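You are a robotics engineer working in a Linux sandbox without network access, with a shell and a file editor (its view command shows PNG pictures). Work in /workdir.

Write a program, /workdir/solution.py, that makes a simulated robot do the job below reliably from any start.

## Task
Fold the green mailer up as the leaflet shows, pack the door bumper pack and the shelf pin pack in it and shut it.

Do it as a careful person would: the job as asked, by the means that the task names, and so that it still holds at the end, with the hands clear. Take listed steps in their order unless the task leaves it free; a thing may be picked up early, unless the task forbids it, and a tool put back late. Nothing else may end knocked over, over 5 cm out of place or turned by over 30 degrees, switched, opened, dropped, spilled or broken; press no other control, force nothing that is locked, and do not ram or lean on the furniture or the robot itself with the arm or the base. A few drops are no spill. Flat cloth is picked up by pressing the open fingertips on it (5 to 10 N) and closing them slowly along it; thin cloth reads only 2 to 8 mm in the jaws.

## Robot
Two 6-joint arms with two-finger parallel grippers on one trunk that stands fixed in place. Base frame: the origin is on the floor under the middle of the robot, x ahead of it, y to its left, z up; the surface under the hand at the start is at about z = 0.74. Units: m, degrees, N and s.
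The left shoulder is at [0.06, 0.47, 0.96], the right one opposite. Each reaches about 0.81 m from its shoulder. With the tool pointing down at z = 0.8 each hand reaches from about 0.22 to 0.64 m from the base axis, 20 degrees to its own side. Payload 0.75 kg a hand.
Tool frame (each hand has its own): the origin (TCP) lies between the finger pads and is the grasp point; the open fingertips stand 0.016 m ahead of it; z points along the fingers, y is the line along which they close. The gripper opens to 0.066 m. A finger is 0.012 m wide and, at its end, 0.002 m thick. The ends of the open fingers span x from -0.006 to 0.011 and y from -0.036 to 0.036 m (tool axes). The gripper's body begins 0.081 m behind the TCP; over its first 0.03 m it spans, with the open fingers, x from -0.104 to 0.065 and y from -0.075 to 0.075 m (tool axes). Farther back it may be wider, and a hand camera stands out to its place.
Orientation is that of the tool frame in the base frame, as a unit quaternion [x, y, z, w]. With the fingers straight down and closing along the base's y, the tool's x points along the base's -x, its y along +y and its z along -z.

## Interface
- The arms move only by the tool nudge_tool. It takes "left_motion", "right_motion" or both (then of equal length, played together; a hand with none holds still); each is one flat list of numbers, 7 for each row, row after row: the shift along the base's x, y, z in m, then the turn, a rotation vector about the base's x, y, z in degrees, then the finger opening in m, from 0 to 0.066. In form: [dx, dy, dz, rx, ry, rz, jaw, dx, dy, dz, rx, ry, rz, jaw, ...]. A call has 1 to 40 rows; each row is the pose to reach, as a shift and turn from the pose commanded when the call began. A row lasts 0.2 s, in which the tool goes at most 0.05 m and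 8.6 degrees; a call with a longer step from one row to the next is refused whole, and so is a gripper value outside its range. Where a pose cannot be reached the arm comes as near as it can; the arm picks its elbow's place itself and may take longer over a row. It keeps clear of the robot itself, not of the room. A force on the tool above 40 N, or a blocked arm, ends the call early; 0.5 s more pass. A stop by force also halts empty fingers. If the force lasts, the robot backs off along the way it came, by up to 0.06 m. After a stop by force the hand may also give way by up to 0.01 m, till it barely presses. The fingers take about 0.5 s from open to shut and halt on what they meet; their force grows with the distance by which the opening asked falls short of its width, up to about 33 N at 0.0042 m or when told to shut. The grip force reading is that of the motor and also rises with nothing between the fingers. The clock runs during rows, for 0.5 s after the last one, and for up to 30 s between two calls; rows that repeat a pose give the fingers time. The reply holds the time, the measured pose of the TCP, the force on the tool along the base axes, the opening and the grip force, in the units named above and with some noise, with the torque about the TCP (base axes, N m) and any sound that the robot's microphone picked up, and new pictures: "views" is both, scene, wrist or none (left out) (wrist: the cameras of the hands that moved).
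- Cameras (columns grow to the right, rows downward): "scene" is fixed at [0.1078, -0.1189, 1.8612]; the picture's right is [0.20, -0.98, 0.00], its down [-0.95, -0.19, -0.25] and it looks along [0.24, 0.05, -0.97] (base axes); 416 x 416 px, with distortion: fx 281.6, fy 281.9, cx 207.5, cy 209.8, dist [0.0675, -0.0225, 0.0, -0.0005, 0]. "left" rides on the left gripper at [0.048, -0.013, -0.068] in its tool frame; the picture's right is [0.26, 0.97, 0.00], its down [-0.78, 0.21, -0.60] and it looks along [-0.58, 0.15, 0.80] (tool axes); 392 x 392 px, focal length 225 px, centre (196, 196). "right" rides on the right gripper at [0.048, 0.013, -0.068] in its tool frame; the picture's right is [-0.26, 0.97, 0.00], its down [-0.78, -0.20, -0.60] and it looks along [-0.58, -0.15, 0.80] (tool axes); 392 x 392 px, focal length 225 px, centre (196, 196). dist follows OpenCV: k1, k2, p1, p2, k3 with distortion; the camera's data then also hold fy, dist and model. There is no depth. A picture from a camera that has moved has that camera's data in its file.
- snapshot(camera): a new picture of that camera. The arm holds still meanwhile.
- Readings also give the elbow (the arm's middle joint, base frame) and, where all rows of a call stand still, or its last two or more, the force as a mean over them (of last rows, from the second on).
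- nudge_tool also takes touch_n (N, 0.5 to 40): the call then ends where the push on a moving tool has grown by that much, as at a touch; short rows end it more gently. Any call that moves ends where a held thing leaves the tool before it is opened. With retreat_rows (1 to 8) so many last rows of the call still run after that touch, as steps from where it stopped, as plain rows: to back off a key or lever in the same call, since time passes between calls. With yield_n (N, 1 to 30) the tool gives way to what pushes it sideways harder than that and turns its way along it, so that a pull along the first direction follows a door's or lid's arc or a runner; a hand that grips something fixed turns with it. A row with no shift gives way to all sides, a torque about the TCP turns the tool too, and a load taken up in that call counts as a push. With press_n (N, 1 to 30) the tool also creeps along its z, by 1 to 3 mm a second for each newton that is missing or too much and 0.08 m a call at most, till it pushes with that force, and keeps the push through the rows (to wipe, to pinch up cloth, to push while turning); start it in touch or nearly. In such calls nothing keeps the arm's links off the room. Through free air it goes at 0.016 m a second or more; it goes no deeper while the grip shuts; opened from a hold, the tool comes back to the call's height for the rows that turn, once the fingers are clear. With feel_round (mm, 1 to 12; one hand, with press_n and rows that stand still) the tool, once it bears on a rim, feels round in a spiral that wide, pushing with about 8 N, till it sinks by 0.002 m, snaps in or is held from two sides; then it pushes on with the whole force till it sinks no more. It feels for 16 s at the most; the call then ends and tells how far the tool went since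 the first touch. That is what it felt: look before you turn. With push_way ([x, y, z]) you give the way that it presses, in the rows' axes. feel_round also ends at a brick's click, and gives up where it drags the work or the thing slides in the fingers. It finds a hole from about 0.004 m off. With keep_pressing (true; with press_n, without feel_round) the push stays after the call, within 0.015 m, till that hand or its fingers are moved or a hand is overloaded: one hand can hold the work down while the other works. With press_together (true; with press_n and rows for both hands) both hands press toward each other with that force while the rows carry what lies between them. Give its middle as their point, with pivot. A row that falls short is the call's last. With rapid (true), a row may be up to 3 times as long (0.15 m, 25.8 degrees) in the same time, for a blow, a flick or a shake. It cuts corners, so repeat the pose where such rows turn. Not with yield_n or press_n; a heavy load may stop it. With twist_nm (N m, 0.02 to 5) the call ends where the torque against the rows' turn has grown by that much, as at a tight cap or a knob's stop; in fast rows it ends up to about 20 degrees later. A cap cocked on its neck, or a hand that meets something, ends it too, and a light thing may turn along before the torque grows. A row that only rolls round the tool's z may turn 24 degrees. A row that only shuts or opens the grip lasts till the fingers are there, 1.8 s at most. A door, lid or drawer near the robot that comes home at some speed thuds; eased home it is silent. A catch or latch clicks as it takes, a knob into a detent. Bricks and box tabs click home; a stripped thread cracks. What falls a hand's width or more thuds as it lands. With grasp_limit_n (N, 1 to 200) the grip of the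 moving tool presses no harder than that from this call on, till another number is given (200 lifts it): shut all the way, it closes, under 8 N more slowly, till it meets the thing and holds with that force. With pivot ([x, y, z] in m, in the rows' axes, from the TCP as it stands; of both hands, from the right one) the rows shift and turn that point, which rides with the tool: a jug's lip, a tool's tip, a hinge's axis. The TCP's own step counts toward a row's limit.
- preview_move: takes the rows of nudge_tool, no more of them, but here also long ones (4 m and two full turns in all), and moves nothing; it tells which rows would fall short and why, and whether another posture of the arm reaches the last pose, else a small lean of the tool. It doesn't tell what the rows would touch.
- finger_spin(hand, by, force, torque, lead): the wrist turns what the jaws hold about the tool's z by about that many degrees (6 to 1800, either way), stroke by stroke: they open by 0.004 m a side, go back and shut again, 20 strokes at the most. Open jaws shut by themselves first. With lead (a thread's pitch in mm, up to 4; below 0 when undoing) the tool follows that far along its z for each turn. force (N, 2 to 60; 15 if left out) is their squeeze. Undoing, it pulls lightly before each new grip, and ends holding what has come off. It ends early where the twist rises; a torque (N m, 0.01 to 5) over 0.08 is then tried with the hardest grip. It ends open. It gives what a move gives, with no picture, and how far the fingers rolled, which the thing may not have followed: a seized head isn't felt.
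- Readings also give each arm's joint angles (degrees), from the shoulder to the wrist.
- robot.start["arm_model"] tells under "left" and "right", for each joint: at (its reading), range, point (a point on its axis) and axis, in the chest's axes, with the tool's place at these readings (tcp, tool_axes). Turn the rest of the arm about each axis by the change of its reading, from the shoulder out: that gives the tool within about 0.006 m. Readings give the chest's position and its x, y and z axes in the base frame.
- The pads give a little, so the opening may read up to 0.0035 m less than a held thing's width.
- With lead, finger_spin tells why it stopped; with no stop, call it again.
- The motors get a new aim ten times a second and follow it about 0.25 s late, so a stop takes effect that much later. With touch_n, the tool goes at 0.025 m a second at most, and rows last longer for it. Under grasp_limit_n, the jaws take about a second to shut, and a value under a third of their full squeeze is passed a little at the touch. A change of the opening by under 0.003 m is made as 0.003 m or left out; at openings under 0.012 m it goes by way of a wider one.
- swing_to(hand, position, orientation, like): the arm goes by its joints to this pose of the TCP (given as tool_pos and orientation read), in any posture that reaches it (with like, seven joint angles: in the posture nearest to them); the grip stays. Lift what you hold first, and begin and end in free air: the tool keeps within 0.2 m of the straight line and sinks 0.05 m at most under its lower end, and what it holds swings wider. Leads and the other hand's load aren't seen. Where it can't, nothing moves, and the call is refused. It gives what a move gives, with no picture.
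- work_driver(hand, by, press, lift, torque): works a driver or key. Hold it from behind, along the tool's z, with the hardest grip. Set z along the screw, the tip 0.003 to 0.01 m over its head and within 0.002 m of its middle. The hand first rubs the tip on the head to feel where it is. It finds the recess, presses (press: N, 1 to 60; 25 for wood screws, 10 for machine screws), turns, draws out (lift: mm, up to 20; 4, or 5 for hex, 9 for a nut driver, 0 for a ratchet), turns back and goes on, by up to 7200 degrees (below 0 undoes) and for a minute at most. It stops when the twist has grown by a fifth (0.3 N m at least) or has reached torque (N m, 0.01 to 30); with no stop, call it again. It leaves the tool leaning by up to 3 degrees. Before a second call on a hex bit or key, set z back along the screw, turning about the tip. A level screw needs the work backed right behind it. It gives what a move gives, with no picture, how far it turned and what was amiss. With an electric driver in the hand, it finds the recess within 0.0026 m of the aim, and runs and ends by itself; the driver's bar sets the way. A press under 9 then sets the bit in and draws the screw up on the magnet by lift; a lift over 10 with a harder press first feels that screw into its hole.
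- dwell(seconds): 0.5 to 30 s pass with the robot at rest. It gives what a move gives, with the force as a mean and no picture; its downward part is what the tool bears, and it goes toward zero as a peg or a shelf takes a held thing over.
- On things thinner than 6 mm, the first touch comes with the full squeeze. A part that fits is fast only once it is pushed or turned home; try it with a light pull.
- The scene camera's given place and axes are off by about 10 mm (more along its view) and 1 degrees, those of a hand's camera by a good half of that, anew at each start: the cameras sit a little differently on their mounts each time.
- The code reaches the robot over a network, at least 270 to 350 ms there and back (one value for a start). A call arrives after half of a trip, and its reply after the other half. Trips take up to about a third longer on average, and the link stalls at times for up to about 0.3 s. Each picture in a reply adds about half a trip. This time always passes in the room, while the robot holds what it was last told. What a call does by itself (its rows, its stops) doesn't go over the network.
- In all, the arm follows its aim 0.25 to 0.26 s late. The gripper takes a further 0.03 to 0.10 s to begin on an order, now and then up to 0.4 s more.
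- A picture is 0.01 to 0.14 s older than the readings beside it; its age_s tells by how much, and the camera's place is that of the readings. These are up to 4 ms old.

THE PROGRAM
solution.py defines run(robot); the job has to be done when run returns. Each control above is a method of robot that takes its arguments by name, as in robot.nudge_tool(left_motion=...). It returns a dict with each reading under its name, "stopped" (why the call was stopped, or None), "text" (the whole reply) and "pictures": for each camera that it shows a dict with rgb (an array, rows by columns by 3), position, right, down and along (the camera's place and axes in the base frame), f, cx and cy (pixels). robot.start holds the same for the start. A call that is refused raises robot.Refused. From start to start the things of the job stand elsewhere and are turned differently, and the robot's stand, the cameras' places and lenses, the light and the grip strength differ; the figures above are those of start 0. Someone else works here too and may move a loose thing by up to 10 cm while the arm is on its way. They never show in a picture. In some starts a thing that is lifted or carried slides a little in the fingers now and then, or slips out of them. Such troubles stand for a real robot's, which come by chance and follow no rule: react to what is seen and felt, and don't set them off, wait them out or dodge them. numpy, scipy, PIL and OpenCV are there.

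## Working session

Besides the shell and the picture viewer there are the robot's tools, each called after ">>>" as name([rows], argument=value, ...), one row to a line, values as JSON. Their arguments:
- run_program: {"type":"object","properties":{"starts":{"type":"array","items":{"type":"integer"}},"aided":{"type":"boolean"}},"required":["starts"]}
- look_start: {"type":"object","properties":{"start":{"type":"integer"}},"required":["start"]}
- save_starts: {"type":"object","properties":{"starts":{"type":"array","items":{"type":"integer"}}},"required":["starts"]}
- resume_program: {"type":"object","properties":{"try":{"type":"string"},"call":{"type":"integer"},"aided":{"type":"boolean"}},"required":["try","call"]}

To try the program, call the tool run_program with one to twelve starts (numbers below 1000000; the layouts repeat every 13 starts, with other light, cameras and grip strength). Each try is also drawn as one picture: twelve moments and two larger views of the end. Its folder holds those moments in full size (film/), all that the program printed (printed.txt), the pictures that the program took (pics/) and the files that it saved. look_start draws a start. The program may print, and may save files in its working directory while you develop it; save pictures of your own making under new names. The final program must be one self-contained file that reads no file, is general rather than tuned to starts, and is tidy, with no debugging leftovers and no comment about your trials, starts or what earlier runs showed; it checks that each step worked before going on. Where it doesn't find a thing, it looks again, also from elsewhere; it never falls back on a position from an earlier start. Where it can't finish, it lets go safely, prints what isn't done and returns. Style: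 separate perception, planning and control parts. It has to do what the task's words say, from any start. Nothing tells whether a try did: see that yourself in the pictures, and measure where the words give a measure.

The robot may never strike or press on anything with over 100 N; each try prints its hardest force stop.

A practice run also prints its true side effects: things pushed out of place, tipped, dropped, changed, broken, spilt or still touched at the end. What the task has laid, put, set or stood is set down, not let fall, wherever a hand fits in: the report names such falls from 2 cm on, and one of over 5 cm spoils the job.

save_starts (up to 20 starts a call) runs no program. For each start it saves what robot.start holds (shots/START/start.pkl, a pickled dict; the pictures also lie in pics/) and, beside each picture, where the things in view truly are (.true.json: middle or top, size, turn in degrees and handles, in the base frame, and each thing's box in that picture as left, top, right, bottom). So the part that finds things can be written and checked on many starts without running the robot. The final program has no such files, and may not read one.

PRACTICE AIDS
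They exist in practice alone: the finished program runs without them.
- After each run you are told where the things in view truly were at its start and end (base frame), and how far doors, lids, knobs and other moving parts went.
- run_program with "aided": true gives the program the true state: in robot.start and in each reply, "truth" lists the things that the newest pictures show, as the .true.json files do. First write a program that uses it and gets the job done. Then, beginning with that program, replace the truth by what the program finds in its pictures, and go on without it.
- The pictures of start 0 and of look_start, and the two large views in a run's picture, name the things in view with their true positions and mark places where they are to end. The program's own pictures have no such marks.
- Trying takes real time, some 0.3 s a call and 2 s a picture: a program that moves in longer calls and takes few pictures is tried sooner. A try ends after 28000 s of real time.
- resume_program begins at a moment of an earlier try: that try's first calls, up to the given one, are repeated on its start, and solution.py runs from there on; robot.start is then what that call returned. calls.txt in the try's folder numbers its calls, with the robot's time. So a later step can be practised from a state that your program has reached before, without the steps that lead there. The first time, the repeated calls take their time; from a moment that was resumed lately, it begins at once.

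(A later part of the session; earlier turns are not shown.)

View /workdir/v/m.png

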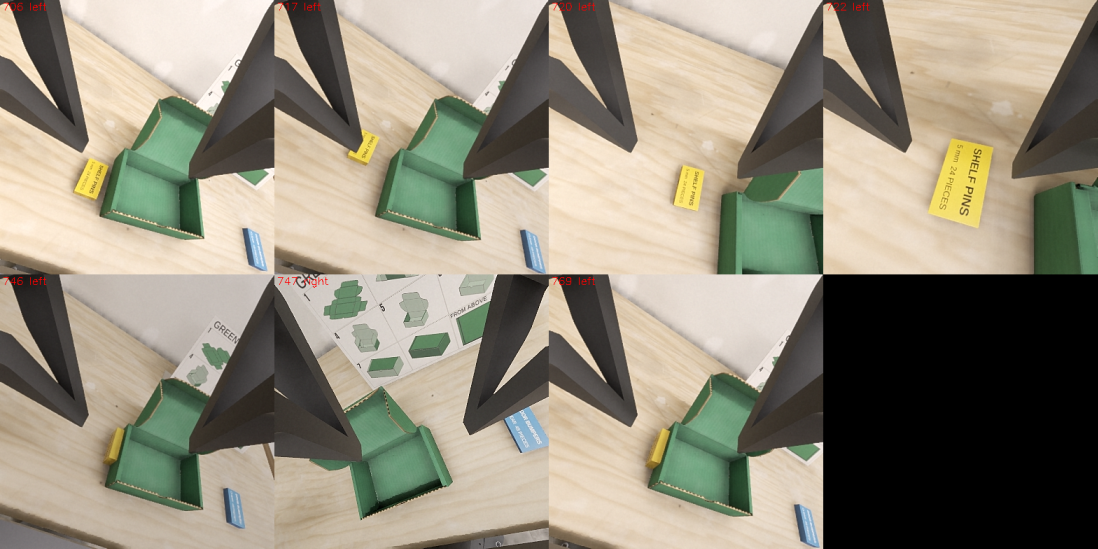

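```bash
cd /workdir; ls; wc -l src/*.py
```

```text
dev
pics
runs
shots
solution.py
src
start0
v
    71 src/a_head.py
   102 src/b_arm.py
   173 src/c_mailer.py
   352 src/d_see.py
   394 src/e_plan.py
   237 src/f_ctl.py
   577 src/g_job.py
    14 src/h_run.py
  1920 total
```

```bash
cd /workdir; cp dev/final_v1.py solution.py; cat dev/final.py; cat dev/build.py; cat /tmp/drops.py; cat dev/e32.py
```

```text
# final.py: solution.py from src/, without the notes
import glob,re,ast
parts=[re.sub(r'(?m)^ *self\.note\(.*\n','',open(f).read()).strip('\n') for f in sorted(glob.glob('/workdir/src/[a-h]_*.py'))]
s='\n\n\n'.join(parts)+'\n'; open('/workdir/solution.py','w').write(s); t=ast.parse(s)
names=[n.name for n in ast.walk(t) if isinstance(n,(ast.FunctionDef,ast.ClassDef))]+[x.id for n in t.body if isinstance(n,ast.Assign) for x in ast.walk(n.targets[0]) if isinstance(x,ast.Name)]
print(len(s.splitlines()),'lines; unused:',[n for n in names if len(re.findall(r'\b%s\b'%n,s))<2 and not n.startswith('__')],'| longest',max(map(len,s.splitlines())),'| over 125:',sum(len(l)>125 for l in s.splitlines()))
# build.py FIRST LAST [run folder with checkpoint] [true] [x=extra.py]
import sys,glob,pickle,zlib,base64
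a=sys.argv[1:]; first,last=int(a[0]),int(a[1]); run=next((x for x in a[2:] if x[0].isdigit()),None); ck=None
if run:
    run=glob.glob('/workdir/runs/%s*'%run)[0]; CK=pickle.load(open(run+'/ck.pkl','rb')); raw=pickle.dumps({**pickle.loads(CK[next((x for x in a[2:] if x[0]=='c' and x[1:].isdigit()),first)]),'U':CK['fingers']}); ck=base64.b64encode(zlib.compress(raw)).decode(); print('resume',run.split('/')[-1],'call',pickle.loads(raw)['n'])
src=''.join(open(f).read() for f in sorted(glob.glob('/workdir/src/[a-g]_*.py')))
ex=''.join(open(x[2:]).read() for x in a if x.startswith('x='))
open('/workdir/solution.py','w').write(src+'\nFIRST, LAST, TRUE_EYES, CHECKPOINT = %r\n'%((first,last,'true' in a,ck),)+open('/workdir/dev/h.py').read()+ex)

SERIES = [('left', r, v) for r, v in ((52,0),(58,0),(62,0),(66,0),(70,0),(76,0),(30,-25))] + [('right', r, v) for r, v in ((40,0),(50,0),(56,0),(62,0),(66,0),(72,0),(80,0),(15,-20))]

_route = pack_route; _drops = {}
def pack_route(mailer, pack, hand):
    way = _route(mailer, pack, hand)
    if hand not in _drops: return way
    r, v = _drops.pop(hand); top = _route(mailer, Pack(pack.name, 0, 900, 0), hand)[2]; g = top.shifted(mailer.way(r * SIDE[hand], v))
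    print('DROP', hand, r, v)
    return (way[:2] if len(way) > 1 else way + [top]) + [g, Goal(), Goal(jaw=64), Goal(), Goal(), Goal(), Goal(jaw=0), Goal(), Goal(), Goal(), top, way[-1]]
def _exp(s):
    for hand, r, v in SERIES:
        _drops[hand] = r, v; s.set_down.discard(hand)
        s.achieve(lambda: s.lies_in_box(hand) and hand in s.set_down, lambda: s.put_in(hand), tries=9)
Job.steps = lambda s: [('x', lambda: _exp(s))] * 20
```

```bash
cd /workdir; cat src/a_head.py src/b_arm.py src/c_mailer.py
```

```text
"""Folds the green mailer, packs the two packs in it and shuts it.

Lengths are in mm, angles of card and tool in degrees, joint angles in radians.
The parts: geometry, perception, planning, control, and the job itself.
"""
import re
from contextlib import suppress
from itertools import product

import cv2
import numpy as np
from scipy.ndimage import map_coordinates
from scipy.optimize import least_squares
from scipy.spatial.transform import Rotation

HANDS = ('left', 'right')
SIDE = {'left': -1.0, 'right': 1.0}
OTHER = {'left': 'right', 'right': 'left'}
TABLE = 740.0
X, Y, Z = np.eye(3)


class Trouble(Exception):
    """A step did not go as planned."""


# ======================================================================= geometry

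def sind(angle):
    return np.sin(np.radians(angle))


def cosd(angle):
    return np.cos(np.radians(angle))


def wrap(angle, period=360.0):
    return (angle + period / 2) % period - period / 2


def unit(vector):
    vector = np.asarray(vector, float)
    return vector / np.linalg.norm(vector, axis=-1, keepdims=True)


def turn(vector):
    """Rotation matrix of a rotation vector in radians."""
    angle = float(np.sqrt(np.dot(vector, vector)))
    if angle < 1e-12:
        return np.eye(3)
    x, y, z = np.asarray(vector) / angle
    cross = np.array([[0, -z, y], [z, 0, -x], [-y, x, 0]])
    return np.eye(3) + np.sin(angle) * cross + (1 - np.cos(angle)) * cross @ cross


def about(axis, angle):
    return turn(np.radians(angle) * np.asarray(axis, float))


def turn_between(start, end):
    """Rotation vector (radians, base axes) that takes one orientation to the other."""
    return Rotation.from_matrix(end @ start.T).as_rotvec()


def tool_axes(along, camera_side):
    """Tool orientation with the fingers along one direction and the camera toward another."""
    z = unit(along)
    x = unit(camera_side - z * np.dot(camera_side, z))
    return np.c_[x, np.cross(z, x), z]


SHOULDER = {'left': np.array([60.0, 470.0, 960.0]), 'right': np.array([60.0, -470.0, 960.0])}
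UPPER_ARM, FOREARM, WRIST_TO_TCP, TCP_TO_TIP = np.array([60.0, 0.0, 300.0]), 300.0, 199.4, 16.0
JOINT_LOW = np.radians([-170, -100, 6, -165, 8, -170])
JOINT_HIGH = np.radians([170, 67, 172, 165, 120, 170])
OPEN = 66.0
GRIPPER = np.array([corner for box in (((-30, 12), (-76, 76), (-81, -105)), ((30, 62), (-26, 26), (-70, -95)),
                                       ((-104, -30), (-21, 21), (-95, -140)))
                    for corner in product(*(np.linspace(*span, 5) for span in box))])
SHELF_FRONT, SHELF_TOP = 160.0, 830.0


def arm_links(hand, q):
    """Joint axes, elbow, wrist and tool orientation at these joint angles."""
    side = SIDE[hand]
    axes = turn(side * q[0] * Z) @ turn(q[1] * Y)
    pitch = axes[:, 1]
    elbow = SHOULDER[hand] + axes @ UPPER_ARM
    axes = axes @ turn(q[2] * Y)
    forearm = axes[:, 2]
    axes = axes @ turn(side * q[3] * Z) @ turn(q[4] * Y)
    joints = np.array([side * Z, pitch, pitch, side * forearm, axes[:, 1], side * axes[:, 2]])
    return joints, elbow, elbow + FOREARM * forearm, axes @ turn(side * q[5] * Z)


def forward(hand, q):
    """Place of the TCP and orientation of the tool."""
    _, _, wrist, axes = arm_links(hand, q)
    return wrist + WRIST_TO_TCP * axes[:, 2], axes


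def inverse(hand, tcp, axes, near=None):
    """Joint angles for a TCP pose (wrist bent forward, or nearest to `near`); None if too far."""
    side = SIDE[hand]
    wrist = tcp - WRIST_TO_TCP * axes[:, 2] - SHOULDER[hand]
    upper, crank = np.linalg.norm(UPPER_ARM), np.arctan2(UPPER_ARM[0], UPPER_ARM[2])
    cosine = (wrist @ wrist - upper ** 2 - FOREARM ** 2) / (2 * upper * FOREARM)
    if abs(cosine) >= 1:
        return None
    waist, bend = np.arctan2(wrist[1], wrist[0]), np.arccos(cosine)
    lift = (np.arctan2(np.hypot(*wrist[:2]), wrist[2]) - crank
            - np.arctan2(FOREARM * np.sin(bend), upper + FOREARM * cosine))
    rest = (turn(waist * Z) @ turn((lift + bend + crank) * Y)).T @ axes
    choices = [np.array([side * waist, lift, bend + crank,
                         side * np.arctan2(way * rest[1, 2], way * rest[0, 2]),
                         way * np.arccos(np.clip(rest[2, 2], -1, 1)),
                         side * np.arctan2(way * rest[2, 1], -way * rest[2, 0])]) for way in (1, -1)]
    return choices[0] if near is None else min(choices, key=lambda q: np.abs(q - near).sum())


def shelf_gap(hand, q):
    """How far the gripper's body stays from the robot's own shelf, which overhangs the table."""
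    tcp, axes = forward(hand, q)
    x, _, z = (tcp + GRIPPER @ axes.T).T
    return np.hypot(np.maximum(x - SHELF_FRONT, 0), np.maximum(z - SHELF_TOP, 0)).min()


def jacobian(hand, q, point):
    """Motion of a point on the tool (3 rows) and turn of the tool (3 rows) by each joint."""
    joints, elbow, wrist, _ = arm_links(hand, q)
    pivots = np.array([SHOULDER[hand], SHOULDER[hand], elbow, wrist, wrist, wrist])
    return np.c_[np.cross(joints, point - pivots), joints].T


def weight_sag(hand, q):
    """How far the arm's own weight turns each soft joint."""
    joints, elbow, wrist, axes = arm_links(hand, q)
    upper, fore, along, across = (-np.cross(joints, lever)[:, 2] for lever in (
        (elbow - SHOULDER[hand]) / 1000, (wrist - elbow) / 1000, axes[:, 2], axes[:, 0]))
    return np.radians([0, 3.9 * upper[1] + fore[1] + 0.42 * along[1], 1.7 * fore[2] + 0.03 * along[2],
                       0.48 * along[3], 0.53 * along[4], -0.28 * across[5]])


def read_joints(reply, hand):
    """Joint angles of a reply, refined by the finer reading of the tool's place."""
    q = np.radians(np.delete(reply[hand + '_joint angles'], 2))
    tcp = 1000 * np.array(reply[hand + '_tool_pos'])
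    slope = jacobian(hand, q, tcp)[:3]
    return q + slope.T @ np.linalg.solve(slope @ slope.T + 2e3 * np.eye(3), tcp - forward(hand, q)[0])


class Calibration:
    """How one arm and its camera truly stand, against what the readings say."""

    def __init__(self, hand, values=None):
        self.hand = hand
        self.values = np.zeros(15) if values is None else values
        self.joints, self.base = np.radians(self.values[:6]), self.values[6:9]
        self.mount, self.tilt = self.values[9:12], np.radians(self.values[12:])

    def tip(self, q):
        """True place of the point between the fingertips, and true tool orientation."""
        tcp, axes = forward(self.hand, q + self.joints)
        return tcp + self.base + TCP_TO_TIP * axes[:, 2], axes

    def joints_for(self, tip, axes):
        """Joint readings at which the fingertips truly stand so; None if out of reach."""
        q = inverse(self.hand, tip - TCP_TO_TIP * axes[:, 2] - self.base, axes)
        if q is None or (q - self.joints < JOINT_LOW).any() or (q - self.joints > JOINT_HIGH).any():
            return None
        return q - self.joints


CARD = 3.0


class Panel:
    """A panel of the blank: it hangs on `parent` at `crease` mm from the blank's middle, toward `out`.

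    Its outline is given as (distance from the crease, place along the crease).
    """

    def __init__(self, parent, out, crease, outline):
        self.parent, self.out, self.crease = parent, out, crease
        self.along = Y if out[0] else X
        self.outline = np.array(outline, float)
        self.width = np.ptp(self.outline[self.outline[:, 0] == self.outline[:, 0].min(), 1])
        self.flat = (crease + self.outline[:, :1]) * out + self.outline[:, 1:] * self.along

    def cut_sides(self, panels):
        """The sides of the outline that are cut edges rather than creases, as pairs of corner numbers."""
        creases = [p for p in panels.values() if p.parent and self in (p, panels[p.parent])]
        sides = [(i - 1, i) for i in range(len(self.flat))]
        return np.array([side for side in sides if not any(
            np.abs(self.flat[list(side)] @ p.out - p.crease).max() < 1 for p in creases)], int).reshape(-1, 2)


def mirrored(half):
    return half + [(out, -along) for out, along in half[::-1]]


def blank():
    panels = {
        'base': Panel(None, Y, 0.0, mirrored([(-64, 103.2), (64, 103.2)])),
        'front': Panel('base', -Y, 64.0, mirrored([(0, 100), (62.6, 100), (62.6, 10), (55.5, 7), (52.6, 0.1)])),
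        'back': Panel('base', Y, 64.0, mirrored([(0, 100), (62.8, 100)])),
        'lid': Panel('back', Y, 126.8, mirrored([(0, 92), (125.1, 92)])),
        'tuck': Panel('lid', Y, 251.9, mirrored([(0, 87), (37, 87), (45, 84.7), (53, 77.5), (55.8, 68)]))}
    ear = [(0, 67.9), (57.6, 67.9), (60.4, 71), (60.4, 109), (35.1, 122.6), (0, 124.9)]
    wing = [(0, 130), (11, 132), (18, 136), (28, 144.5), (38, 156.5), (54.3, 181), (54.3, 225.5), (0, 244.6)]
    for hand in HANDS:
        out = SIDE[hand] * X
        panels.update({
            hand + ' front ear': Panel('front', out, 99.9, [(a, -b) for a, b in ear]),
            hand + ' back ear': Panel('back', out, 99.9, ear),
            hand + ' outer': Panel('base', out, 103.2, mirrored([(0, 65.3), (63.2, 65.3)])),
            hand + ' top': Panel(hand + ' outer', out, 166.4, mirrored([(0, 61.2), (6.7, 61.2)])),
            hand + ' inner': Panel(hand + ' top', out, 173.1, mirrored([(0, 61.2), (60.9, 58)])),
            hand + ' wing': Panel('lid', out, 92.0, wing)})
    return panels


PANELS = blank()
CREASES = tuple(PANELS)[1:]
CUT_SIDES = {name: panel.cut_sides(PANELS) for name, panel in PANELS.items()}
SLOTS = [(np.array([(95, 21, 0), (99.3, 21, 0), (99.3, 47.5, 0), (95, 47.5, 0)]) * (SIDE[hand], end, 0), hand)
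         for hand in HANDS for end in (-1, 1)]


def side_angles(hand, outer, over):
    """The creases of a side whose outer wall is up so far and whose inner wall is turned `over` from it."""
    return {hand + ' outer': outer, hand + ' top': over / 2, hand + ' inner': over / 2}


class Frame:
    """Where a panel is: its crease, the ways out from and along the crease, its inner face's normal."""

    def __init__(self, origin, out, along, normal):
        self.origin, self.out, self.along, self.normal = origin, out, along, normal

    def way(self, out=0.0, along=0.0, normal=0.0):
        return out * self.out + along * self.along + normal * self.normal

    def at(self, out=0.0, along=0.0, normal=0.0):
        return self.origin + self.way(out, along, normal)

    def bent(self, angle):
        """The same frame, folded about its crease by so much more."""
        return Frame(self.origin, self.way(cosd(angle), 0, sind(angle)), self.along,
                     self.way(-sind(angle), 0, cosd(angle)))


class Mailer:
    """The mailer's place on the table and the angle of each crease (0 is flat)."""

    def __init__(self, x, y, yaw, angles=None):
        self.x, self.y, self.yaw = self.place = np.array([x, y, yaw], float)
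        self.angles = dict.fromkeys(CREASES, 0.0)
        self.angles.update(angles or {})
        self.right, self.back, _ = about(Z, yaw).T
        self.poses = {'base': (np.c_[self.right, self.back, Z], self.at(up=CARD / 2))}

    def __getitem__(self, crease):
        return self.angles[crease]

    def over(self, hand):
        """How far the inner side wall is turned from the outer one."""
        return self[hand + ' top'] + self[hand + ' inner']

    def locked(self, hand):
        return self.over(hand) > 165 and self[hand + ' outer'] > 80

    def covered(self, name):
        return name.endswith('ear') and self.locked(name.split()[0])

    def fixed(self, name):
        """Whether locked side walls hold this crease."""
        if name in ('front', 'back'):
            return all(map(self.locked, HANDS))
        return name.split()[-1] in ('ear', 'outer', 'top', 'inner') and self.locked(name.split()[0])

    def folded(self, angles):
        return Mailer(self.x, self.y, self.yaw, {**self.angles, **angles})

    def placed(self, x, y, yaw):
        return Mailer(x, y, yaw, self.angles)

    def away(self, point):
        return np.hypot(self.x - point[0], self.y - point[1])

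    def holds(self, point, margin=0.0):
        """Whether the walls stand and the point lies between them, or within the margin around them."""
        offset = point - self.at()
        return self.fixed('front') and abs(offset @ self.right) < 100 + margin and abs(offset @ self.back) < 64 + margin

    def off(self, place):
        """How far the mailer is from lying at that place; a degree of turn counts as 3 mm."""
        return max(self.away(place), 3 * abs(wrap(self.yaw - place[2])))

    def way(self, right=0.0, back=0.0, up=0.0):
        return right * self.right + back * self.back + up * Z

    def at(self, right=0.0, back=0.0, up=0.0):
        """A point given from the middle of the base and the table's top."""
        return np.array([self.x, self.y, TABLE]) + self.way(right, back, up)

    def pose(self, name):
        """Rotation and shift that take a panel from the flat blank's axes to its place."""
        if name not in self.poses:
            panel = PANELS[name]
            axes, shift = self.pose(panel.parent)
            bent = axes @ about([panel.out[1], -panel.out[0], 0], self.angles[name])
            self.poses[name] = bent, shift + (axes - bent) @ panel.out * panel.crease
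        return self.poses[name]

    def frame(self, name, angle=None):
        """A panel's frame, as it stands or with its own crease at the given angle."""
        panel, (axes, shift) = PANELS[name], self.pose(name)
        frame = Frame(shift + axes @ panel.out * panel.crease, axes @ panel.out, axes @ panel.along, axes[:, 2])
        return frame if angle is None else frame.bent(angle - self.angles[name])

    def corners(self, name):
        axes, shift = self.pose(name)
        return PANELS[name].flat @ axes.T + shift


class Pack:
    """One of the two packs; `foot` lies under its middle, at the height of its lowest corner."""

    SIZES = {'door bumper pack': np.array([90.0, 50.0, 18.0]), 'shelf pin pack': np.array([75.0, 45.0, 18.0])}

    def __init__(self, name, x, y, yaw, floor=TABLE, pitch=0.0, roll=0.0):
        self.name, self.size, self.foot, self.yaw = name, self.SIZES[name], np.array([x, y, floor]), yaw
        self.axes = about(Z, yaw) @ about(Y, pitch) @ about(X, roll)
        self.flat = abs(self.axes[2, 2]) > cosd(15)

    def corners(self):
        box = (np.array(list(product((-0.5, 0.5), repeat=3))) * self.size) @ self.axes.T
        return box + self.foot - box[:, 2].min() * Z

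    def top(self):
        """The middle of its highest face, edge or corner."""
        corners = self.corners()
        return corners[corners[:, 2] > corners[:, 2].max() - 10].mean(0)
```

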